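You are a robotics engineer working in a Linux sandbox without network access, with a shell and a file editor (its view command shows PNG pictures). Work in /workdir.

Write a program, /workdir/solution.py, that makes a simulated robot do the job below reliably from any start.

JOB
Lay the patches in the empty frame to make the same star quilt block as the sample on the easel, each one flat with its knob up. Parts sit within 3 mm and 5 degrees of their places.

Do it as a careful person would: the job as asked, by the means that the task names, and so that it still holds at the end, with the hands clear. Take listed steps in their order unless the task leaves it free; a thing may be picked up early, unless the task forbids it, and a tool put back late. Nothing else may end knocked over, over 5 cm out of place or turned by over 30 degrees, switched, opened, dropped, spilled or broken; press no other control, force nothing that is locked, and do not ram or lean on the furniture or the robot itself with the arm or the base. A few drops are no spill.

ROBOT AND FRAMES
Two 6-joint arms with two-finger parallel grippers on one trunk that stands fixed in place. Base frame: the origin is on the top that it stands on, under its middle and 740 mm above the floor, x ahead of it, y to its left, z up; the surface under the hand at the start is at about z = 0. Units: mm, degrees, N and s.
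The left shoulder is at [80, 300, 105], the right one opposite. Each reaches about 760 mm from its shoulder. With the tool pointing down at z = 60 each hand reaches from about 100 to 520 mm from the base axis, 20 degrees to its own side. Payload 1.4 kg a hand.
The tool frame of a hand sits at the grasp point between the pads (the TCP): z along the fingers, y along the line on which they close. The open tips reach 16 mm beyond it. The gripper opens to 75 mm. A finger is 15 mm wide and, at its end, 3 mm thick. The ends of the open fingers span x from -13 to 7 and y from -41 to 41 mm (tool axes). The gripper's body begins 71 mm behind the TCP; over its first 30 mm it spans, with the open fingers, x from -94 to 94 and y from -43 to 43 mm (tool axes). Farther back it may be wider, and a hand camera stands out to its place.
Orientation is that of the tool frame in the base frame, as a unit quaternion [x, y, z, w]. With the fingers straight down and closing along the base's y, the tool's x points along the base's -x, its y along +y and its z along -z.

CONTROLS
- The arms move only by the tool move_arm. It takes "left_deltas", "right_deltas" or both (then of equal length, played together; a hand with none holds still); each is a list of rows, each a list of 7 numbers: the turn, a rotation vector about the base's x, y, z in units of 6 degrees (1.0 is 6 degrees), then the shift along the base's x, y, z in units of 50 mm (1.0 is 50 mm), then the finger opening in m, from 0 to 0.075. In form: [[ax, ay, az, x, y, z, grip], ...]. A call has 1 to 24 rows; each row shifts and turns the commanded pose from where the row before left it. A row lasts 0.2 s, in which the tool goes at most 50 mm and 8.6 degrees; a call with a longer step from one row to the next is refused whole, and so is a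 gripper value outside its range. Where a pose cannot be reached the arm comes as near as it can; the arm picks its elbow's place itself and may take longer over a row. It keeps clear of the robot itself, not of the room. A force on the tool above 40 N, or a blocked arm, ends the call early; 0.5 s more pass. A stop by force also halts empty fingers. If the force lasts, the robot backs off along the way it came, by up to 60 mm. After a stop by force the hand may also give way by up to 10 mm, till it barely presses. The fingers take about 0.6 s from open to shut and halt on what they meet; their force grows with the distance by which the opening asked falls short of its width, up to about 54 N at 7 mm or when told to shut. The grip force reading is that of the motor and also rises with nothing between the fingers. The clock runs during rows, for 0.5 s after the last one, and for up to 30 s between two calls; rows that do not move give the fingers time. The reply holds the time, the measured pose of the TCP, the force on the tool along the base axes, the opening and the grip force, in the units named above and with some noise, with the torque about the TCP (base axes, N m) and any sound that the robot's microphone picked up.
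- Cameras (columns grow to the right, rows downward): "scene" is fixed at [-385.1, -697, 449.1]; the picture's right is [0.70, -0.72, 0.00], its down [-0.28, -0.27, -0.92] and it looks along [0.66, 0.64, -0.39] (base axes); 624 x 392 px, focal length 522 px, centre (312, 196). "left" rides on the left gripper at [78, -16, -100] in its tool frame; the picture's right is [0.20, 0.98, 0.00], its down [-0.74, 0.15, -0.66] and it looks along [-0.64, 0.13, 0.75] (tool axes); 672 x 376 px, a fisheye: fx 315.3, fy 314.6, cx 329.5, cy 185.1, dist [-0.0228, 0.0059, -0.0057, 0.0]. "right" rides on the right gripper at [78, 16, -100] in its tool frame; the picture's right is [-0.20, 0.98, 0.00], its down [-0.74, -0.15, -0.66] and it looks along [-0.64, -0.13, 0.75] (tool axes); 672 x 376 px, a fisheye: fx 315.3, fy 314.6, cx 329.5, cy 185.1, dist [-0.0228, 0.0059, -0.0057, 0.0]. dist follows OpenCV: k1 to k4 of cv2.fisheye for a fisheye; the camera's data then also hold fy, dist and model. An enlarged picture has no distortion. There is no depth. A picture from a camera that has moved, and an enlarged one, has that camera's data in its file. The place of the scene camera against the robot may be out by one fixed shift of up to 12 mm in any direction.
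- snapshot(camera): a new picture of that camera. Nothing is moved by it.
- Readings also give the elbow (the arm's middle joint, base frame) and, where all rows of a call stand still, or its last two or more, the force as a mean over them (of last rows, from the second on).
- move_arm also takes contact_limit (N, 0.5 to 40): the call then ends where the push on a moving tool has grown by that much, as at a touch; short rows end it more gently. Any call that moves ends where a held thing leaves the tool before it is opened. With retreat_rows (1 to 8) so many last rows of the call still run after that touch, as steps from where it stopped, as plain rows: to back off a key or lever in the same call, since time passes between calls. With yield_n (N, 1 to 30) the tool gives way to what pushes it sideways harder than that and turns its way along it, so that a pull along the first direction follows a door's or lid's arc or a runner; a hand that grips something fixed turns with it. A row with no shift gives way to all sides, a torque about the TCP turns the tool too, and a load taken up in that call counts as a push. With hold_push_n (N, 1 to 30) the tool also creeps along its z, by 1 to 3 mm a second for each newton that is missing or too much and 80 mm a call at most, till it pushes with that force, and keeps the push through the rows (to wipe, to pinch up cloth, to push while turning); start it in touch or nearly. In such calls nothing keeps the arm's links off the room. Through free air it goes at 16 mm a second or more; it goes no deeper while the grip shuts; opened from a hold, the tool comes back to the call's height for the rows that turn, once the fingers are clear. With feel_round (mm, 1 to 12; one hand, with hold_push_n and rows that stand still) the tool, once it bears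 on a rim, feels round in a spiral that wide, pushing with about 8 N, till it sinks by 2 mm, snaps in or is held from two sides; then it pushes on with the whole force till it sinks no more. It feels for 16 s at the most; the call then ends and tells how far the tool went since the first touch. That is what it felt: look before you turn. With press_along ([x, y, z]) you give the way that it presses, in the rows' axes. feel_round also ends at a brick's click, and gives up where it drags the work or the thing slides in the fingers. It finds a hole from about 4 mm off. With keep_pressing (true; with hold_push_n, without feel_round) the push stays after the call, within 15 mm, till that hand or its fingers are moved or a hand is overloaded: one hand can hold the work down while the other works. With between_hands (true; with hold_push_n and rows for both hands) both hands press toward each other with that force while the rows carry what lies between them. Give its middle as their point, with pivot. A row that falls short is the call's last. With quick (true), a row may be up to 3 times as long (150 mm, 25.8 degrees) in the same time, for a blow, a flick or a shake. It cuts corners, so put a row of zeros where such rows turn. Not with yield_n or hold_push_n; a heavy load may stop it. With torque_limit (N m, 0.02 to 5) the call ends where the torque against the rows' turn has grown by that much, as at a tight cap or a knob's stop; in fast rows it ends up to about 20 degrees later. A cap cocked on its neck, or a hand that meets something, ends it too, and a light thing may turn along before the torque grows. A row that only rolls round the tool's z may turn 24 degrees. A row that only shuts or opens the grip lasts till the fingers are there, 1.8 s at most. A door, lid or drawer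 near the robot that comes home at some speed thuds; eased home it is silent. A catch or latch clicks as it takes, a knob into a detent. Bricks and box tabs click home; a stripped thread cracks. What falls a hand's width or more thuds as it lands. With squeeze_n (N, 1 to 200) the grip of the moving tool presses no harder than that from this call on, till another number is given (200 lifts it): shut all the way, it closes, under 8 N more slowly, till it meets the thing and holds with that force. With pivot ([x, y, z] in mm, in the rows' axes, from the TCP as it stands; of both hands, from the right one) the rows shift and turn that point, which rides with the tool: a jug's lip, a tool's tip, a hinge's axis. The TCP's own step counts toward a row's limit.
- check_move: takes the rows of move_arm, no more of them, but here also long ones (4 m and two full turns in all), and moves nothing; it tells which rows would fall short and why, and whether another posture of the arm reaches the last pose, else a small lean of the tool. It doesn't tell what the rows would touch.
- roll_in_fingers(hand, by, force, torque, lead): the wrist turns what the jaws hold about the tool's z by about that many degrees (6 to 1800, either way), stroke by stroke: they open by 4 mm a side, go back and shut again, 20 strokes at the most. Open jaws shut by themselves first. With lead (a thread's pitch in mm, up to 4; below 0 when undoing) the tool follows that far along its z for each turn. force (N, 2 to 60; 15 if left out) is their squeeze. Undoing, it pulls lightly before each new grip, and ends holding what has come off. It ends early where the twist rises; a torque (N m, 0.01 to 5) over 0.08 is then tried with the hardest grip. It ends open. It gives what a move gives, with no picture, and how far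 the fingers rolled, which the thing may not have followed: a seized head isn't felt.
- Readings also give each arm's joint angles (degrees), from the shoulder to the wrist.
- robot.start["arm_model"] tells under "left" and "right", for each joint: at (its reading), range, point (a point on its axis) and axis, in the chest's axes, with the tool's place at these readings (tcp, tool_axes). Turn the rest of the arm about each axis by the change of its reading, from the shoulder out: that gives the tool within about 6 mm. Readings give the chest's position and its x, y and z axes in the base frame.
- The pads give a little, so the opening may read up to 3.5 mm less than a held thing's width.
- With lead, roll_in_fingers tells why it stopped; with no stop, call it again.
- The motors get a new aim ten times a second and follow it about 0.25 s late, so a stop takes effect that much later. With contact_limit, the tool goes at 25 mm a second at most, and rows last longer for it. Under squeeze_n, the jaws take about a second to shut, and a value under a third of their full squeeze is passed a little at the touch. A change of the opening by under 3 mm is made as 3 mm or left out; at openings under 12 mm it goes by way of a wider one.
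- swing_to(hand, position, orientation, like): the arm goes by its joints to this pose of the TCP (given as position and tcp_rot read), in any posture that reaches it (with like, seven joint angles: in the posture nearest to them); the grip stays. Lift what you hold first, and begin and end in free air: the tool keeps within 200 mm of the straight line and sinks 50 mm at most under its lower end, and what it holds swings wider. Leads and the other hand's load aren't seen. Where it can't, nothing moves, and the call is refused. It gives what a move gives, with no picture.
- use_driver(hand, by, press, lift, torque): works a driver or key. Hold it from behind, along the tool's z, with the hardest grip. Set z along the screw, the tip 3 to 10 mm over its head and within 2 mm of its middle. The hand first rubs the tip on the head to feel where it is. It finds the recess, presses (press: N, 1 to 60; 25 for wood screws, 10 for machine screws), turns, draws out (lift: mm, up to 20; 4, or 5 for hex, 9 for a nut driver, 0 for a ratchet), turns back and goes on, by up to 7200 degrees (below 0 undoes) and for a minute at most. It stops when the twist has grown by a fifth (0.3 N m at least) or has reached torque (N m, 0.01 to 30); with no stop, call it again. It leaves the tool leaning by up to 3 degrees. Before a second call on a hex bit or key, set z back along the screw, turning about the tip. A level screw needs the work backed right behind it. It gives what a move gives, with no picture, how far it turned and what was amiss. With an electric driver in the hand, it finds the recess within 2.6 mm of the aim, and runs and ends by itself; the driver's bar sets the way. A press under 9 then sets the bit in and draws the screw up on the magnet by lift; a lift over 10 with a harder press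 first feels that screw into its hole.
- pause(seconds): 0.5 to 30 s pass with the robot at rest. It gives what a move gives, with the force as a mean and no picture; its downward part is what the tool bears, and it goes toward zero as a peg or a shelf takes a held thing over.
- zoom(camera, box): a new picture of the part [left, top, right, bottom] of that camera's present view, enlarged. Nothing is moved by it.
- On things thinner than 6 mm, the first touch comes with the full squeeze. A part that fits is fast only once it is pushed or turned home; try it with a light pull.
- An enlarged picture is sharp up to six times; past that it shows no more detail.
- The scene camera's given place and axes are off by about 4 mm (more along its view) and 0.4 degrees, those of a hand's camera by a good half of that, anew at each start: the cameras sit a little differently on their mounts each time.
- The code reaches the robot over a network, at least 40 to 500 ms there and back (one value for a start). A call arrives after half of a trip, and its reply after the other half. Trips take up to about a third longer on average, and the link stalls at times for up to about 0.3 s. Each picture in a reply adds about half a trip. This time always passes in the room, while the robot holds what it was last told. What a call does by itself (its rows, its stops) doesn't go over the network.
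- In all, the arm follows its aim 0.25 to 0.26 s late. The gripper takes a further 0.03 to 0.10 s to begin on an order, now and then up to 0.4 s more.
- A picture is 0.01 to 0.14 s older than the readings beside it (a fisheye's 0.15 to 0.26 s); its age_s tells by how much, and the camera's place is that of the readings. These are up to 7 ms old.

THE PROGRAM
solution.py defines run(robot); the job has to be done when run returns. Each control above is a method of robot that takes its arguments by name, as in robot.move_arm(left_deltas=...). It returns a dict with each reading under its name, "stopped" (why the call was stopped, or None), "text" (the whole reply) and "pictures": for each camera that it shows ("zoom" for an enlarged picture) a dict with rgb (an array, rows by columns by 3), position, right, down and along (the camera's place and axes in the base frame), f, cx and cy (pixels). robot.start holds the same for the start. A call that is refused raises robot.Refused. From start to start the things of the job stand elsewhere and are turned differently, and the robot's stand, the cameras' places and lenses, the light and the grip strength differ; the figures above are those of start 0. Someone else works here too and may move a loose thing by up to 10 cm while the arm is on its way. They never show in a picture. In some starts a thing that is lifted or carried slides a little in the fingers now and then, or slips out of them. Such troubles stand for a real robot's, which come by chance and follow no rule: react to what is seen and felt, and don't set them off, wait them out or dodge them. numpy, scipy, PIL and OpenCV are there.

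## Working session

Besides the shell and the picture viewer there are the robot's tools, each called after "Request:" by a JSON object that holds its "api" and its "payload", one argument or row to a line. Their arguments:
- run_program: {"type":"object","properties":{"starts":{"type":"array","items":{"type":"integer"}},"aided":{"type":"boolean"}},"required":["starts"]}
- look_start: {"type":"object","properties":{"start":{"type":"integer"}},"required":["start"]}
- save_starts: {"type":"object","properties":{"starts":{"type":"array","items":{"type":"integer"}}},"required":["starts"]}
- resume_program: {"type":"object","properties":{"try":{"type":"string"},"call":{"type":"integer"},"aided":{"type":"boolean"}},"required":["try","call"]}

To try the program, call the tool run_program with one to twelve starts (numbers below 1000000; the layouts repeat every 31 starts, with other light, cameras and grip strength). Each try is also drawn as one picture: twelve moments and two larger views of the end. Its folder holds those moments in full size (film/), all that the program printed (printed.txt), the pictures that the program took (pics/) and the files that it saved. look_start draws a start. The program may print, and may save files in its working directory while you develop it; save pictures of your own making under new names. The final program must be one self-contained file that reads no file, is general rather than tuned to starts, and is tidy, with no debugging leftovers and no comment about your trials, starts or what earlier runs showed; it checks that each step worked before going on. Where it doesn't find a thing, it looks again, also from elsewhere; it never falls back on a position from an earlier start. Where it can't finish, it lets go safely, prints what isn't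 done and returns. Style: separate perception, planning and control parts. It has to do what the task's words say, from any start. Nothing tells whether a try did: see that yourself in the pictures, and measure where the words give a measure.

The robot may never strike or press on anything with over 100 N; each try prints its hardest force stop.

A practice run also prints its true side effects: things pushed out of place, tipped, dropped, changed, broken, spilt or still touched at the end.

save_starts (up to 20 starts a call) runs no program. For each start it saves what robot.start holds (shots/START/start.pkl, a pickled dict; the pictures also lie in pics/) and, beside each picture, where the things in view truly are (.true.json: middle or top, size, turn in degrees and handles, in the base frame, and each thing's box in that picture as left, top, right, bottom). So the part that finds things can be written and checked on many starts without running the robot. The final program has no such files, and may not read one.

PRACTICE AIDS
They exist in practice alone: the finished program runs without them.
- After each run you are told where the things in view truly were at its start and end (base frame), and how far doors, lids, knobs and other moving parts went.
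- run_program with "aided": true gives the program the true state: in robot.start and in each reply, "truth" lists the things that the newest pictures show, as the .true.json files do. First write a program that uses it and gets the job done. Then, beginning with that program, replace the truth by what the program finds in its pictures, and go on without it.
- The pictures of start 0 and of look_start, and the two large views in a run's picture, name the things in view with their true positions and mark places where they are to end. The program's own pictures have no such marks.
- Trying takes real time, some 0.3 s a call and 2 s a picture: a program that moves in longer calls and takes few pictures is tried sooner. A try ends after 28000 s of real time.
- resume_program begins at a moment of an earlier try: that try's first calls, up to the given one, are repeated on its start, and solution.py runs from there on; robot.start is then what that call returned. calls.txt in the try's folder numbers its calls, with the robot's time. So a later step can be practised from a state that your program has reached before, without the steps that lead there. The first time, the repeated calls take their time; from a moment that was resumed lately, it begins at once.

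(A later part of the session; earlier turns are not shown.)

Request:
{"api": "run_program", "payload": {
  "starts": [182,183,184,185,186,187,188,189,190,191,192,193]
}}

```text
start 182: the program ran to its end; ended at 1018 s after 481 calls; force stops 0; side effects: none; picture: runs/037_start182/film.png
truly, at the start (base frame, mm): centre patch middle [526.0, 9.0, 11.0], turned 115.0 degrees; blue point patch middle [358.0, 25.0, 11.0], turned -155.0 degrees; blue point patch middle [149.0, -388.0, 11.0], turned 110.0 degrees; blue point patch middle [205.0, 94.0, 11.0], turned -18.0 degrees; blue point patch middle [320.0, -393.0, 11.0], turned 158.0 degrees; green point patch middle [297.0, -462.0, 11.0], turned -108.0 degrees; green point patch middle [243.0, 231.0, 11.0], turned 156.0 degrees; green point patch middle [373.0, -46.0, 11.0], turned 104.0 degrees; green point patch middle [419.0, -509.0, 11.0], turned 62.0 degrees; large triangle patch middle [452.0, 186.0, 11.0], turned 127.0 degrees; large triangle patch middle [404.0, -401.0, 11.0], turned 104.0 degrees; large triangle patch middle [384.0, -635.0, 11.0], turned 23.0 degrees; large triangle patch middle [485.0, -258.0, 11.0], turned 6.0 degrees; corner patch middle [504.0, -360.0, 11.0], turned -75.0 degrees; corner patch middle [127.0, 54.0, 11.0], turned 151.0 degrees; corner patch middle [286.0, -585.0, 11.0], turned -115.0 degrees
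truly, at the end (base frame, mm): centre patch middle [310.0, -201.0, 19.0], turned -90.0 degrees; blue point patch middle [334.0, -268.0, 19.0], turned -180.0 degrees; blue point patch middle [243.0, -223.0, 19.0], turned 90.0 degrees; blue point patch middle [287.0, -133.0, 19.0], turned 1.0 degrees; blue point patch middle [377.0, -178.0, 19.0], turned -90.0 degrees; green point patch middle [332.0, -134.0, 19.0], turned 0.0 degrees; green point patch middle [287.0, -267.0, 19.0], turned 180.0 degrees; green point patch middle [377.0, -223.0, 19.0], turned -90.0 degrees; green point patch middle [243.0, -177.0, 19.0], turned 90.0 degrees; large triangle patch middle [310.0, -269.0, 19.0], turned -180.0 degrees; large triangle patch middle [379.0, -200.0, 19.0], turned -90.0 degrees; large triangle patch middle [242.0, -200.0, 19.0], turned 90.0 degrees; large triangle patch middle [309.0, -131.0, 19.0], turned 0.0 degrees; corner patch middle [378.0, -268.0, 19.0], turned -180.0 degrees; corner patch middle [242.0, -132.0, 19.0], turned 0.0 degrees; corner patch middle [242.0, -268.0, 19.0], turned -90.0 degrees

start 183: the program ran to its end; ended at 1106 s after 479 calls; force stops 0; side effects: none; picture: runs/037_start183/film.png
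truly, at the start (base frame, mm): centre patch middle [385.0, 81.0, 11.0], turned 12.0 degrees; blue point patch middle [240.0, 129.0, 11.0], turned -61.0 degrees; blue point patch middle [372.0, -535.0, 11.0], turned -85.0 degrees; blue point patch middle [212.0, 24.0, 11.0], turned 21.0 degrees; blue point patch middle [163.0, -308.0, 11.0], turned -90.0 degrees; green point patch middle [184.0, -481.0, 11.0], turned 28.0 degrees; green point patch middle [170.0, 224.0, 11.0], turned -170.0 degrees; green point patch middle [514.0, -258.0, 11.0], turned 152.0 degrees; green point patch middle [428.0, -344.0, 11.0], turned -22.0 degrees; large triangle patch middle [446.0, 239.0, 11.0], turned 4.0 degrees; large triangle patch middle [506.0, -120.0, 11.0], turned -6.0 degrees; large triangle patch middle [145.0, -576.0, 11.0], turned -72.0 degrees; large triangle patch middle [342.0, -441.0, 11.0], turned -177.0 degrees; corner patch middle [467.0, -517.0, 11.0], turned -40.0 degrees; corner patch middle [510.0, 25.0, 11.0], turned -76.0 degrees; corner patch middle [515.0, -340.0, 11.0], turned 88.0 degrees
truly, at the end (base frame, mm): centre patch middle [310.0, -151.0, 19.0], turned 0.0 degrees; blue point patch middle [287.0, -84.0, 19.0], turned 0.0 degrees; blue point patch middle [243.0, -173.0, 19.0], turned 91.0 degrees; blue point patch middle [377.0, -127.0, 19.0], turned -90.0 degrees; blue point patch middle [333.0, -218.0, 19.0], turned 180.0 degrees; green point patch middle [334.0, -83.0, 19.0], turned 0.0 degrees; green point patch middle [286.0, -217.0, 19.0], turned 180.0 degrees; green point patch middle [243.0, -126.0, 19.0], turned 90.0 degrees; green point patch middle [377.0, -173.0, 19.0], turned -90.0 degrees; large triangle patch middle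 [309.0, -218.0, 19.0], turned 180.0 degrees; large triangle patch middle [241.0, -149.0, 19.0], turned 90.0 degrees; large triangle patch middle [311.0, -82.0, 19.0], turned -1.0 degrees; large triangle patch middle [379.0, -149.0, 19.0], turned -90.0 degrees; corner patch middle [242.0, -218.0, 19.0], turned 90.0 degrees; corner patch middle [378.0, -82.0, 19.0], turned -90.0 degrees; corner patch middle [378.0, -218.0, 19.0], turned -90.0 degrees

start 184: the program ran to its end; ended at 1052 s after 490 calls; force stops 0; side effects: none; picture: runs/037_start184/film.png
truly, at the start (base frame, mm): centre patch middle [530.0, 311.0, 11.0], turned -176.0 degrees; blue point patch middle [467.0, 33.0, 11.0], turned -157.0 degrees; blue point patch middle [548.0, -108.0, 11.0], turned 68.0 degrees; blue point patch middle [187.0, 449.0, 11.0], turned -11.0 degrees; blue point patch middle [388.0, -148.0, 11.0], turned -15.0 degrees; green point patch middle [451.0, 567.0, 11.0], turned -116.0 degrees; green point patch middle [365.0, 561.0, 11.0], turned 50.0 degrees; green point patch middle [335.0, -71.0, 11.0], turned 5.0 degrees; large triangle patch middle [402.0, 430.0, 11.0], turned -168.0 degrees; large triangle patch middle [481.0, -315.0, 11.0], turned -157.0 degrees; large triangle patch middle [302.0, -321.0, 11.0], turned -90.0 degrees; large triangle patch middle [119.0, -20.0, 11.0], turned -121.0 degrees; corner patch middle [318.0, -183.0, 11.0], turned -12.0 degrees; corner patch middle [121.0, 100.0, 11.0], turned 118.0 degrees; corner patch middle [375.0, 261.0, 11.0], turned -73.0 degrees; corner patch middle [470.0, -179.0, 11.0], turned 77.0 degrees
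truly, at the end (base frame, mm): centre patch middle [310.0, 99.0, 19.0], turned 180.0 degrees; blue point patch middle [288.0, 167.0, 19.0], turned 0.0 degrees; blue point patch middle [334.0, 33.0, 19.0], turned -179.0 degrees; blue point patch middle [377.0, 123.0, 19.0], turned -90.0 degrees; blue point patch middle [242.0, 78.0, 19.0], turned 90.0 degrees; green point patch middle [286.0, 33.0, 19.0], turned 180.0 degrees; green point patch middle [243.0, 123.0, 19.0], turned 90.0 degrees; green point patch middle [333.0, 165.0, 19.0], turned 0.0 degrees; green point patch middle [377.0, 76.0, 19.0], turned -90.0 degrees; large triangle patch middle [379.0, 100.0, 19.0], turned -90.0 degrees; large triangle patch middle [241.0, 100.0, 19.0], turned 90.0 degrees; large triangle patch middle [310.0, 32.0, 19.0], turned -180.0 degrees; large triangle patch middle [310.0, 169.0, 19.0], turned 0.0 degrees; corner patch middle [242.0, 32.0, 19.0], turned 90.0 degrees; corner patch middle [242.0, 168.0, 19.0], turned 180.0 degrees; corner patch middle [378.0, 168.0, 19.0], turned -90.0 degrees

start 185: the program ran to its end; ended at 994 s after 513 calls; force stops 0; side effects: none; picture: runs/037_start185/film.png
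truly, at the start (base frame, mm): centre patch middle [421.0, 96.0, 11.0], turned -173.0 degrees; blue point patch middle [400.0, -509.0, 11.0], turned -179.0 degrees; blue point patch middle [94.0, 110.0, 11.0], turned -14.0 degrees; blue point patch middle [178.0, -276.0, 11.0], turned -23.0 degrees; green point patch middle [449.0, -435.0, 11.0], turned 43.0 degrees; green point patch middle [311.0, 57.0, 11.0], turned -34.0 degrees; green point patch middle [508.0, -195.0, 11.0], turned 116.0 degrees; large triangle patch middle [360.0, 335.0, 11.0], turned -112.0 degrees; large triangle patch middle [504.0, -330.0, 11.0], turned -164.0 degrees; large triangle patch middle [324.0, -391.0, 11.0], turned -3.0 degrees; large triangle patch middle [320.0, -286.0, 11.0], turned -3.0 degrees; corner patch middle [158.0, -57.0, 11.0], turned -72.0 degrees; corner patch middle [384.0, 219.0, 11.0], turned 163.0 degrees; corner patch middle [254.0, 314.0, 11.0], turned -94.0 degrees; corner patch middle [227.0, -404.0, 11.0], turned 22.0 degrees; thread spool middle [460.0, 430.0, 25.0], turned -90.0 degrees
truly, at the end (base frame, mm): centre patch middle [311.0, -100.0, 19.0], turned 180.0 degrees; blue point patch middle [287.0, -33.0, 19.0], turned 0.0 degrees; blue point patch middle [378.0, -77.0, 19.0], turned -90.0 degrees; blue point patch middle [242.0, -123.0, 19.0], turned 90.0 degrees; blue point patch middle [332.0, -167.0, 19.0], turned 180.0 degrees; green point patch middle [377.0, -124.0, 19.0], turned -89.0 degrees; green point patch middle [243.0, -78.0, 19.0], turned 90.0 degrees; green point patch middle [332.0, -32.0, 19.0], turned 0.0 degrees; green point patch middle [287.0, -167.0, 19.0], turned 180.0 degrees; large triangle patch middle [309.0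, -31.0, 19.0], turned 0.0 degrees; large triangle patch middle [309.0, -169.0, 19.0], turned 180.0 degrees; large triangle patch middle [241.0, -100.0, 19.0], turned 90.0 degrees; large triangle patch middle [378.0, -101.0, 19.0], turned -90.0 degrees; corner patch middle [242.0, -32.0, 19.0], turned 0.0 degrees; corner patch middle [378.0, -32.0, 19.0], turned 179.0 degrees; corner patch middle [378.0, -168.0, 19.0], turned 90.0 degrees

start 186: the program ran to its end; ended at 896 s after 482 calls; force stops 0; side effects: none; picture: runs/037_start186/film.png
truly, at the start (base frame, mm): centre patch middle [244.0, 288.0, 11.0], turned -117.0 degrees; blue point patch middle [88.0, -111.0, 11.0], turned -122.0 degrees; blue point patch middle [293.0, -494.0, 11.0], turned 140.0 degrees; blue point patch middle [255.0, 63.0, 11.0], turned 38.0 degrees; blue point patch middle [250.0, -286.0, 11.0], turned 117.0 degrees; green point patch middle [123.0, -199.0, 11.0], turned 55.0 degrees; green point patch middle [346.0, 211.0, 11.0], turned 9.0 degrees; green point patch middle [364.0, 62.0, 11.0], turned 74.0 degrees; green point patch middle [181.0, -328.0, 11.0], turned -97.0 degrees; large triangle patch middle [481.0, 310.0, 11.0], turned -118.0 degrees; large triangle patch middle [458.0, -272.0, 11.0], turned 8.0 degrees; large triangle patch middle [302.0, -401.0, 11.0], turned 152.0 degrees; large triangle patch middle [491.0, -151.0, 11.0], turned 86.0 degrees; corner patch middle [129.0, -433.0, 11.0], turned 12.0 degrees; corner patch middle [605.0, 74.0, 11.0], turned 30.0 degrees; corner patch middle [407.0, -468.0, 11.0], turned -42.0 degrees
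truly, at the end (base frame, mm): centre patch middle [310.0, -100.0, 19.0], turned -180.0 degrees; blue point patch middle [334.0, -167.0, 19.0], turned 180.0 degrees; blue point patch middle [243.0, -124.0, 19.0], turned 90.0 degrees; blue point patch middle [286.0, -34.0, 19.0], turned 0.0 degrees; blue point patch middle [376.0, -76.0, 19.0], turned -90.0 degrees; green point patch middle [287.0, -166.0, 19.0], turned 180.0 degrees; green point patch middle [242.0, -76.0, 19.0], turned 90.0 degrees; green point patch middle [333.0, -32.0, 19.0], turned 0.0 degrees; green point patch middle [377.0, -122.0, 19.0], turned -90.0 degrees; large triangle patch middle [308.0, -31.0, 19.0], turned 0.0 degrees; large triangle patch middle [378.0, -99.0, 19.0], turned -90.0 degrees; large triangle patch middle [241.0, -100.0, 19.0], turned 90.0 degrees; large triangle patch middle [309.0, -168.0, 19.0], turned 180.0 degrees; corner patch middle [378.0, -31.0, 19.0], turned 0.0 degrees; corner patch middle [242.0, -32.0, 19.0], turned -180.0 degrees; corner patch middle [378.0, -168.0, 19.0], turned -90.0 degrees

start 187: the program ran to its end; ended at 973 s after 492 calls; force stops 0; side effects: none; picture: runs/037_start187/film.png
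truly, at the start (base frame, mm): centre patch middle [526.0, 413.0, 11.0], turned 4.0 degrees; blue point patch middle [179.0, 422.0, 11.0], turned -104.0 degrees; blue point patch middle [179.0, 14.0, 11.0], turned 154.0 degrees; blue point patch middle [335.0, 587.0, 11.0], turned -138.0 degrees; blue point patch middle [340.0, -210.0, 11.0], turned -60.0 degrees; green point patch middle [95.0, 6.0, 11.0], turned 147.0 degrees; green point patch middle [267.0, 477.0, 11.0], turned -85.0 degrees; green point patch middle [284.0, 388.0, 11.0], turned -131.0 degrees; green point patch middle [479.0, 134.0, 11.0], turned -122.0 degrees; large triangle patch middle [406.0, 439.0, 11.0], turned -130.0 degrees; large triangle patch middle [444.0, -79.0, 11.0], turned 85.0 degrees; large triangle patch middle [102.0, 122.0, 11.0], turned 31.0 degrees; large triangle patch middle [514.0, 283.0, 11.0], turned 30.0 degrees; corner patch middle [369.0, 0.0, 11.0], turned -2.0 degrees; corner patch middle [162.0, 507.0, 11.0], turned 107.0 degrees; corner patch middle [476.0, 582.0, 11.0], turned 177.0 degrees
truly, at the end (base frame, mm): centre patch middle [310.0, 200.0, 19.0], turned 0.0 degrees; blue point patch middle [286.0, 267.0, 19.0], turned 0.0 degrees; blue point patch middle [378.0, 224.0, 19.0], turned -90.0 degrees; blue point patch middle [243.0, 175.0, 19.0], turned 90.0 degrees; blue point patch middle [333.0, 132.0, 19.0], turned -180.0 degrees; green point patch middle [287.0, 134.0, 19.0], turned -180.0 degrees; green point patch middle [334.0, 266.0, 19.0], turned 0.0 degrees; green point patch middle [377.0, 176.0, 19.0], turned -89.0 degrees; green point patch middle [243.0, 223.0, 19.0], turned 90.0 degrees; large triangle patch middle [309.0,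 268.0, 19.0], turned 0.0 degrees; large triangle patch middle [308.0, 132.0, 19.0], turned -180.0 degrees; large triangle patch middle [242.0, 199.0, 19.0], turned 90.0 degrees; large triangle patch middle [379.0, 199.0, 19.0], turned -90.0 degrees; corner patch middle [242.0, 268.0, 19.0], turned 90.0 degrees; corner patch middle [242.0, 132.0, 19.0], turned -90.0 degrees; corner patch middle [378.0, 132.0, 19.0], turned 90.0 degrees

start 188: the program ran to its end; ended at 1182 s after 598 calls; force stops 0; side effects: none; picture: runs/037_start188/film.png
truly, at the start (base frame, mm): centre patch middle [560.0, 208.0, 11.0], turned 27.0 degrees; blue point patch middle [269.0, 159.0, 11.0], turned -47.0 degrees; blue point patch middle [299.0, -276.0, 11.0], turned 12.0 degrees; blue point patch middle [443.0, 166.0, 11.0], turned -166.0 degrees; blue point patch middle [190.0, -180.0, 11.0], turned -98.0 degrees; green point patch middle [457.0, -407.0, 11.0], turned 60.0 degrees; green point patch middle [538.0, 446.0, 11.0], turned -39.0 degrees; green point patch middle [494.0, 85.0, 11.0], turned -92.0 degrees; green point patch middle [115.0, 0.0, 11.0], turned -102.0 degrees; large triangle patch middle [337.0, 448.0, 11.0], turned 138.0 degrees; large triangle patch middle [484.0, -162.0, 11.0], turned 146.0 degrees; large triangle patch middle [265.0, -433.0, 11.0], turned 6.0 degrees; large triangle patch middle [490.0, -43.0, 11.0], turned 171.0 degrees; corner patch middle [460.0, -261.0, 11.0], turned -94.0 degrees; corner patch middle [395.0, 298.0, 11.0], turned -7.0 degrees; corner patch middle [256.0, 307.0, 11.0], turned 97.0 degrees
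truly, at the end (base frame, mm): centre patch middle [310.0, -1.0, 19.0], turned 0.0 degrees; blue point patch middle [377.0, 23.0, 19.0], turned -90.0 degrees; blue point patch middle [244.0, -23.0, 19.0], turned 90.0 degrees; blue point patch middle [286.0, 67.0, 19.0], turned -2.0 degrees; blue point patch middle [334.0, -67.0, 19.0], turned 180.0 degrees; green point patch middle [376.0, -24.0, 19.0], turned -89.0 degrees; green point patch middle [243.0, 24.0, 19.0], turned 90.0 degrees; green point patch middle [334.0, 66.0, 19.0], turned 0.0 degrees; green point patch middle [286.0, -67.0, 19.0], turned 180.0 degrees; large triangle patch middle [378.0, -1.0, 19.0], turned -90.0 degrees; large triangle patch middle [242.0, 0.0, 19.0], turned 90.0 degrees; large triangle patch middle [311.0, 68.0, 19.0], turned 0.0 degrees; large triangle patch middle [308.0, -68.0, 19.0], turned -180.0 degrees; corner patch middle [242.0, -68.0, 19.0], turned 1.0 degrees; corner patch middle [378.0, 68.0, 19.0], turned -90.0 degrees; corner patch middle [242.0, 68.0, 19.0], turned 180.0 degrees

start 189: the program ran to its end; ended at 1258 s after 584 calls; force stops 0; side effects: none; picture: runs/037_start189/film.png
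truly, at the start (base frame, mm): centre patch middle [541.0, 170.0, 11.0], turned -76.0 degrees; blue point patch middle [134.0, 76.0, 11.0], turned -58.0 degrees; blue point patch middle [179.0, -315.0, 11.0], turned 16.0 degrees; blue point patch middle [412.0, 192.0, 11.0], turned 177.0 degrees; blue point patch middle [151.0, -86.0, 11.0], turned 14.0 degrees; green point patch middle [178.0, -459.0, 11.0], turned 62.0 degrees; green point patch middle [512.0, 23.0, 11.0], turned 91.0 degrees; green point patch middle [139.0, 9.0, 11.0], turned 86.0 degrees; large triangle patch middle [482.0, 295.0, 11.0], turned -132.0 degrees; large triangle patch middle [382.0, -280.0, 11.0], turned -69.0 degrees; large triangle patch middle [516.0, -255.0, 11.0], turned 113.0 degrees; large triangle patch middle [495.0, -117.0, 11.0], turned -2.0 degrees; corner patch middle [290.0, -235.0, 11.0], turned 0.0 degrees; corner patch middle [266.0, 131.0, 11.0], turned 112.0 degrees; corner patch middle [229.0, 399.0, 11.0], turned -68.0 degrees; corner patch middle [414.0, -442.0, 11.0], turned -136.0 degrees
truly, at the end (base frame, mm): centre patch middle [309.0, -50.0, 19.0], turned 90.0 degrees; blue point patch middle [286.0, 17.0, 19.0], turned 0.0 degrees; blue point patch middle [334.0, -116.0, 19.0], turned 180.0 degrees; blue point patch middle [377.0, -26.0, 19.0], turned -90.0 degrees; blue point patch middle [243.0, -73.0, 19.0], turned 90.0 degrees; green point patch middle [377.0, -72.0, 19.0], turned -90.0 degrees; green point patch middle [243.0, -26.0, 19.0], turned 90.0 degrees; green point patch middle [286.0, -118.0, 19.0], turned -180.0 degrees; green point patch middle [333.0, 17.0, 19.0], turned 0.0 degrees; large triangle patch middle [310.0, 18.0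, 19.0], turned 0.0 degrees; large triangle patch middle [378.0, -49.0, 19.0], turned -90.0 degrees; large triangle patch middle [310.0, -119.0, 19.0], turned -180.0 degrees; large triangle patch middle [241.0, -50.0, 19.0], turned 90.0 degrees; corner patch middle [378.0, -118.0, 19.0], turned -90.0 degrees; corner patch middle [378.0, 18.0, 19.0], turned 90.0 degrees; corner patch middle [242.0, 18.0, 19.0], turned 0.0 degrees

start 190: the program ran to its end; ended at 943 s after 497 calls; force stops 0; side effects: none; picture: runs/037_start190/film.png
truly, at the start (base frame, mm): centre patch middle [410.0, 131.0, 11.0], turned -80.0 degrees; blue point patch middle [508.0, 91.0, 11.0], turned 38.0 degrees; blue point patch middle [350.0, -469.0, 11.0], turned 149.0 degrees; blue point patch middle [184.0, 210.0, 11.0], turned -118.0 degrees; blue point patch middle [302.0, -251.0, 11.0], turned 110.0 degrees; green point patch middle [117.0, -454.0, 11.0], turned 122.0 degrees; green point patch middle [296.0, 62.0, 11.0], turned -142.0 degrees; green point patch middle [253.0, 175.0, 11.0], turned -83.0 degrees; green point patch middle [538.0, -454.0, 11.0], turned 114.0 degrees; large triangle patch middle [426.0, 239.0, 11.0], turned -22.0 degrees; large triangle patch middle [167.0, -344.0, 11.0], turned 172.0 degrees; large triangle patch middle [428.0, -352.0, 11.0], turned 154.0 degrees; large triangle patch middle [505.0, -124.0, 11.0], turned -29.0 degrees; corner patch middle [61.0, -150.0, 11.0], turned -79.0 degrees; corner patch middle [504.0, 12.0, 11.0], turned 132.0 degrees; corner patch middle [385.0, 367.0, 11.0], turned -70.0 degrees
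truly, at the end (base frame, mm): centre patch middle [310.0, -100.0, 19.0], turned 90.0 degrees; blue point patch middle [333.0, -168.0, 19.0], turned -179.0 degrees; blue point patch middle [243.0, -124.0, 19.0], turned 90.0 degrees; blue point patch middle [287.0, -34.0, 19.0], turned 0.0 degrees; blue point patch middle [377.0, -76.0, 19.0], turned -90.0 degrees; green point patch middle [377.0, -123.0, 19.0], turned -90.0 degrees; green point patch middle [334.0, -33.0, 19.0], turned 0.0 degrees; green point patch middle [243.0, -77.0, 19.0], turned 90.0 degrees; green point patch middle [286.0, -167.0, 19.0], turned -179.0 degrees; large triangle patch middle [310.0, -31.0, 19.0], turned 0.0 degrees; large triangle patch middle [241.0, -100.0, 19.0], turned 90.0 degrees; large triangle patch middle [379.0, -98.0, 19.0], turned -90.0 degrees; large triangle patch middle [310.0, -169.0, 19.0], turned -180.0 degrees; corner patch middle [242.0, -168.0, 19.0], turned 90.0 degrees; corner patch middle [378.0, -168.0, 19.0], turned 90.0 degrees; corner patch middle [378.0, -32.0, 19.0], turned -90.0 degrees

start 191: the program ran to its end; ended at 1000 s after 503 calls; force stops 0; side effects: none; picture: runs/037_start191/film.png
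truly, at the start (base frame, mm): centre patch middle [533.0, -50.0, 11.0], turned -101.0 degrees; blue point patch middle [103.0, 11.0, 11.0], turned -39.0 degrees; blue point patch middle [499.0, -508.0, 11.0], turned 180.0 degrees; blue point patch middle [103.0, 174.0, 11.0], turned 66.0 degrees; blue point patch middle [476.0, -183.0, 11.0], turned 67.0 degrees; green point patch middle [264.0, -380.0, 11.0], turned -47.0 degrees; green point patch middle [398.0, 115.0, 11.0], turned -136.0 degrees; green point patch middle [387.0, -389.0, 11.0], turned 81.0 degrees; large triangle patch middle [534.0, 82.0, 11.0], turned 97.0 degrees; large triangle patch middle [487.0, -340.0, 11.0], turned 81.0 degrees; large triangle patch middle [435.0, -614.0, 11.0], turned -161.0 degrees; large triangle patch middle [365.0, -6.0, 11.0], turned 10.0 degrees; corner patch middle [138.0, -388.0, 11.0], turned -74.0 degrees; corner patch middle [271.0, 144.0, 11.0], turned -114.0 degrees; corner patch middle [400.0, 207.0, 11.0], turned 24.0 degrees; corner patch middle [339.0, -508.0, 11.0], turned -110.0 degrees
truly, at the end (base frame, mm): centre patch middle [310.0, -200.0, 19.0], turned -180.0 degrees; blue point patch middle [335.0, -268.0, 19.0], turned 180.0 degrees; blue point patch middle [243.0, -223.0, 19.0], turned 90.0 degrees; blue point patch middle [287.0, -134.0, 19.0], turned 1.0 degrees; blue point patch middle [377.0, -177.0, 19.0], turned -90.0 degrees; green point patch middle [334.0, -133.0, 19.0], turned 0.0 degrees; green point patch middle [243.0, -177.0, 19.0], turned 91.0 degrees; green point patch middle [286.0, -267.0, 19.0], turned 180.0 degrees; green point patch middle [376.0, -223.0, 19.0], turned -90.0 degrees; large triangle patch middle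 [310.0, -269.0, 19.0], turned -180.0 degrees; large triangle patch middle [379.0, -199.0, 19.0], turned -90.0 degrees; large triangle patch middle [242.0, -200.0, 19.0], turned 90.0 degrees; large triangle patch middle [309.0, -132.0, 19.0], turned 0.0 degrees; corner patch middle [242.0, -268.0, 19.0], turned 180.0 degrees; corner patch middle [242.0, -132.0, 19.0], turned -90.0 degrees; corner patch middle [378.0, -268.0, 19.0], turned -90.0 degrees

start 192: the program ran to its end; ended at 998 s after 408 calls; force stops 0; side effects: none; picture: runs/037_start192/film.png
truly, at the start (base frame, mm): centre patch middle [507.0, 15.0, 11.0], turned 124.0 degrees; blue point patch middle [61.0, -123.0, 11.0], turned 94.0 degrees; blue point patch middle [351.0, -332.0, 11.0], turned -131.0 degrees; blue point patch middle [378.0, 64.0, 11.0], turned -105.0 degrees; blue point patch middle [125.0, -195.0, 11.0], turned -105.0 degrees; green point patch middle [190.0, -476.0, 11.0], turned -91.0 degrees; green point patch middle [356.0, 276.0, 11.0], turned 4.0 degrees; green point patch middle [87.0, 12.0, 11.0], turned 180.0 degrees; green point patch middle [130.0, -558.0, 11.0], turned -173.0 degrees; large triangle patch middle [362.0, 185.0, 11.0], turned 97.0 degrees; large triangle patch middle [498.0, -403.0, 11.0], turned -7.0 degrees; large triangle patch middle [414.0, -526.0, 11.0], turned -175.0 degrees; large triangle patch middle [492.0, -241.0, 11.0], turned -165.0 degrees; corner patch middle [272.0, -442.0, 11.0], turned -44.0 degrees; corner patch middle [243.0, 112.0, 11.0], turned -167.0 degrees; corner patch middle [200.0, 189.0, 11.0], turned -129.0 degrees
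truly, at the end (base frame, mm): centre patch middle [310.0, -150.0, 19.0], turned 90.0 degrees; blue point patch middle [243.0, -173.0, 19.0], turned 89.0 degrees; blue point patch middle [377.0, -128.0, 19.0], turned -90.0 degrees; blue point patch middle [287.0, -84.0, 19.0], turned 0.0 degrees; blue point patch middle [333.0, -217.0, 19.0], turned -180.0 degrees; green point patch middle [377.0, -173.0, 19.0], turned -91.0 degrees; green point patch middle [243.0, -127.0, 19.0], turned 90.0 degrees; green point patch middle [288.0, -218.0, 19.0], turned -180.0 degrees; green point patch middle [333.0, -83.0, 19.0], turned 0.0 degrees; large triangle patch middle [309.0, -82.0, 19.0], turned 0.0 degrees; large triangle patch middle [241.0, -150.0, 19.0], turned 90.0 degrees; large triangle patch middle [311.0, -219.0, 19.0], turned 180.0 degrees; large triangle patch middle [378.0, -150.0, 19.0], turned -90.0 degrees; corner patch middle [242.0, -218.0, 19.0], turned 90.0 degrees; corner patch middle [242.0, -82.0, 19.0], turned -90.0 degrees; corner patch middle [378.0, -218.0, 19.0], turned -180.0 degrees

start 193: the program ran to its end; ended at 1162 s after 525 calls; force stops 0; side effects: none; picture: runs/037_start193/film.png
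truly, at the start (base frame, mm): centre patch middle [457.0, 357.0, 11.0], turned -79.0 degrees; blue point patch middle [229.0, 138.0, 11.0], turned -88.0 degrees; blue point patch middle [91.0, -52.0, 11.0], turned 139.0 degrees; blue point patch middle [333.0, 293.0, 11.0], turned 117.0 degrees; blue point patch middle [142.0, -369.0, 11.0], turned -17.0 degrees; green point patch middle [186.0, -296.0, 11.0], turned 137.0 degrees; green point patch middle [157.0, 238.0, 11.0], turned -158.0 degrees; green point patch middle [461.0, 138.0, 11.0], turned 89.0 degrees; green point patch middle [457.0, -472.0, 11.0], turned -58.0 degrees; large triangle patch middle [331.0, 394.0, 11.0], turned 145.0 degrees; large triangle patch middle [424.0, -242.0, 11.0], turned 81.0 degrees; large triangle patch middle [432.0, -364.0, 11.0], turned -176.0 degrees; large triangle patch middle [498.0, -121.0, 11.0], turned -35.0 degrees; corner patch middle [323.0, -400.0, 11.0], turned -43.0 degrees; corner patch middle [504.0, 25.0, 11.0], turned -87.0 degrees; corner patch middle [152.0, -159.0, 11.0], turned 120.0 degrees
truly, at the end (base frame, mm): centre patch middle [310.0, -49.0, 19.0], turned -89.0 degrees; blue point patch middle [286.0, 17.0, 19.0], turned 0.0 degrees; blue point patch middle [243.0, -73.0, 19.0], turned 90.0 degrees; blue point patch middle [377.0, -27.0, 19.0], turned -90.0 degrees; blue point patch middle [332.0, -117.0, 19.0], turned 180.0 degrees; green point patch middle [243.0, -26.0, 19.0], turned 90.0 degrees; green point patch middle [286.0, -116.0, 19.0], turned -180.0 degrees; green point patch middle [332.0, 17.0, 19.0], turned 0.0 degrees; green point patch middle [378.0, -72.0, 19.0], turned -91.0 degrees; large triangle patch middle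 [309.0, 19.0, 19.0], turned 0.0 degrees; large triangle patch middle [379.0, -49.0, 19.0], turned -90.0 degrees; large triangle patch middle [242.0, -51.0, 19.0], turned 90.0 degrees; large triangle patch middle [309.0, -119.0, 19.0], turned -180.0 degrees; corner patch middle [242.0, 18.0, 19.0], turned 0.0 degrees; corner patch middle [378.0, 18.0, 19.0], turned 0.0 degrees; corner patch middle [378.0, -116.0, 19.0], turned 89.0 degrees
```

```bash
cd /workdir && for d in runs/037_start*; do echo "$d: $(cat $d/printed.txt | wc -c) $(head -c 300 $d/printed.txt)"; done; ls runs/037_start182 runs/037_start182/film; cp solution.py /tmp/sol_final_v10.py; rm -rf /tmp/src_v10; cp -r src /tmp/src_v10
```

```text
runs/037_start182: 0 
runs/037_start183: 0 
runs/037_start184: 0 
runs/037_start185: 0 
runs/037_start186: 0 
runs/037_start187: 0 
runs/037_start188: 0 
runs/037_start189: 0 
runs/037_start190: 0 
runs/037_start191: 0 
runs/037_start192: 0 
runs/037_start193: 0 
runs/037_start182:
calls.txt
film
film.png
pics
printed.txt
solution.py

runs/037_start182/film:
00_0s.png
01_39s.png
02_63s.png
03_99s.png
04_172s.png
05_252s.png
06_314s.png
07_435s.png
08_599s.png
09_782s.png
10_873s.png
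11_1018s.png
```

View /workdir/runs/037_start188/film.png

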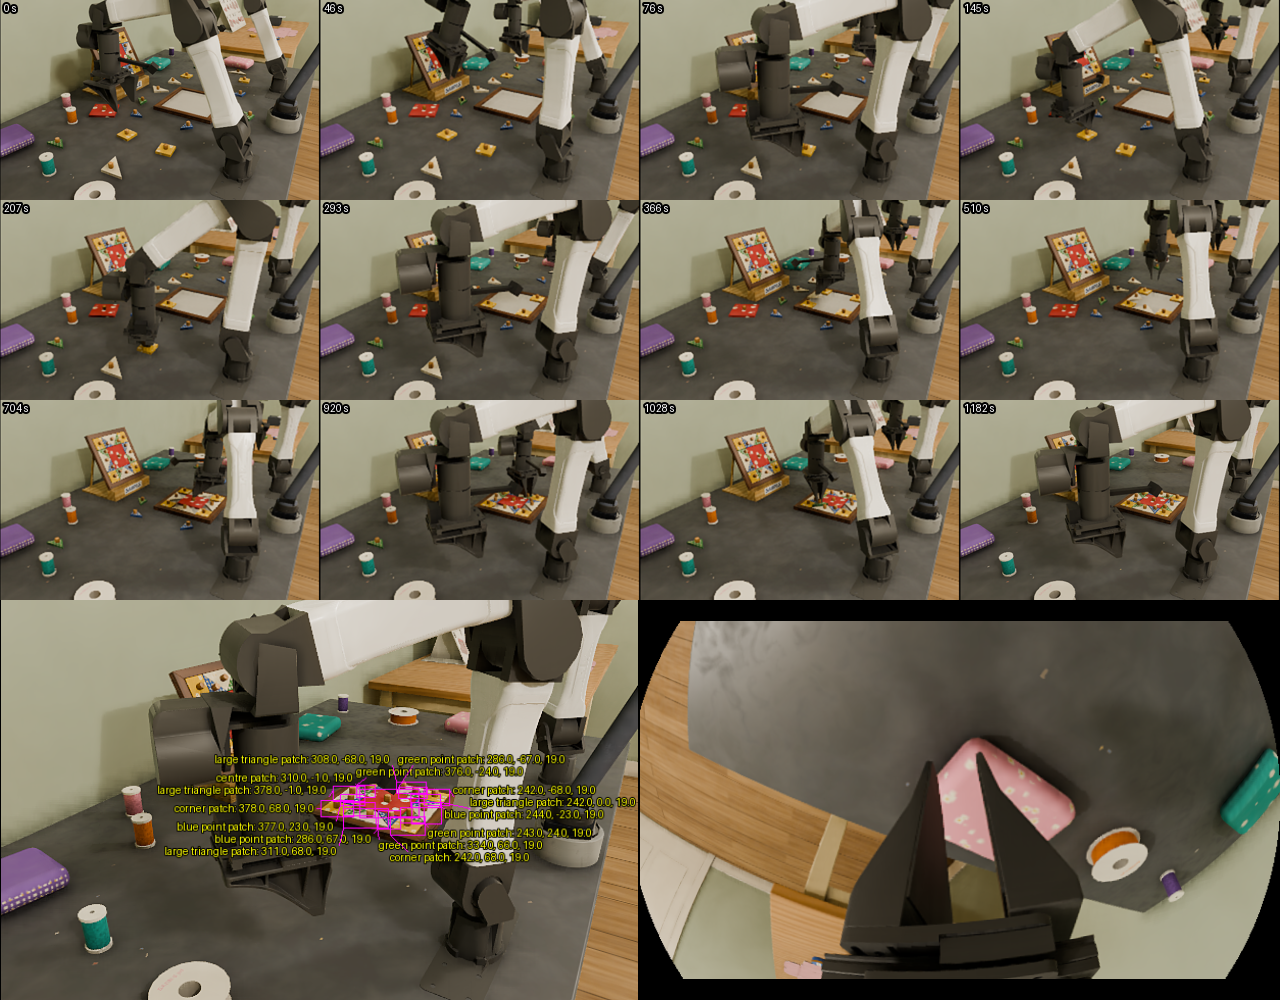

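```bash
cd /workdir && cat dev/raw.py; head -30 runs/037_start188/calls.txt; ls runs/037_start188/pics | head -20; ls runs/037_start188/pics | wc -l
```

```text
"""raw.py RUN x y half [ids]: rectified crops of a final-build run about a base spot (camera poses as read)"""
import sys,json; A=sys.argv[1:]
exec(open('/workdir/dev/lib.py').read())
d=glob.glob(f'/workdir/runs/{A[0]}*')[0]; x,y,half=map(float,A[1:4]); ims=[]
for f in sorted(glob.glob(d+'/pics/*zoom.json'),key=lambda f:int(f.split('/')[-1].split('_')[0])):
    n=int(f.split('/')[-1].split('_')[0]); c=json.load(open(f)); R=np.c_[c['right'],c['down'],c['along']]
    tcp=np.array(c['position'])+R@[0,-5,126]
    if len(A)==4:
        if np.hypot(tcp[0]-x,tcp[1]-y)<half: print(n,tcp.round(),end=' | ')
    elif str(n) in A[4:]:
        im=cv2.imread(f[:-4]+'png'); pts=at_height(grid(half,half/200)+[x,y],16.0); s=(pts-c['position'])@R
        px=(c['f']*s[:,:2]/s[:,2:]+[c['cx'],c['cy']]).astype(np.float32).reshape(401,401,2)
        ims.append(label(np.ascontiguousarray((255*(cv2.remap(im,px,None,cv2.INTER_CUBIC)[::-1]/255.)**.7).astype(np.uint8)),n))
if ims: sheet(ims,4)
1 2.0 s move_arm
2 2.2 s zoom
3 6.9 s move_arm
4 7.0 s zoom
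5 11.9 s move_arm
6 12.0 s zoom
7 16.8 s move_arm
8 17.0 s zoom
9 21.8 s move_arm
10 22.0 s zoom
11 25.8 s move_arm
12 25.9 s zoom
13 31.1 s move_arm
14 31.2 s zoom
15 36.2 s move_arm
16 36.4 s zoom
17 41.0 s move_arm
18 41.1 s zoom
19 45.9 s move_arm
20 46.1 s zoom
21 50.3 s move_arm
22 52.3 s move_arm
23 52.5 s zoom
24 57.0 s move_arm
25 57.2 s zoom
26 62.0 s move_arm
27 62.1 s zoom
28 66.9 s move_arm
29 67.1 s zoom
30 71.8 s move_arm
000_left.json
000_left.png
000_right.json
000_right.png
000_scene.json
000_scene.png
002_zoom.json
002_zoom.png
005_zoom.json
005_zoom.png
007_zoom.json
007_zoom.png
010_zoom.json
010_zoom.png
013_zoom.json
013_zoom.png
015_zoom.json
015_zoom.png
018_zoom.json
018_zoom.png
354
```

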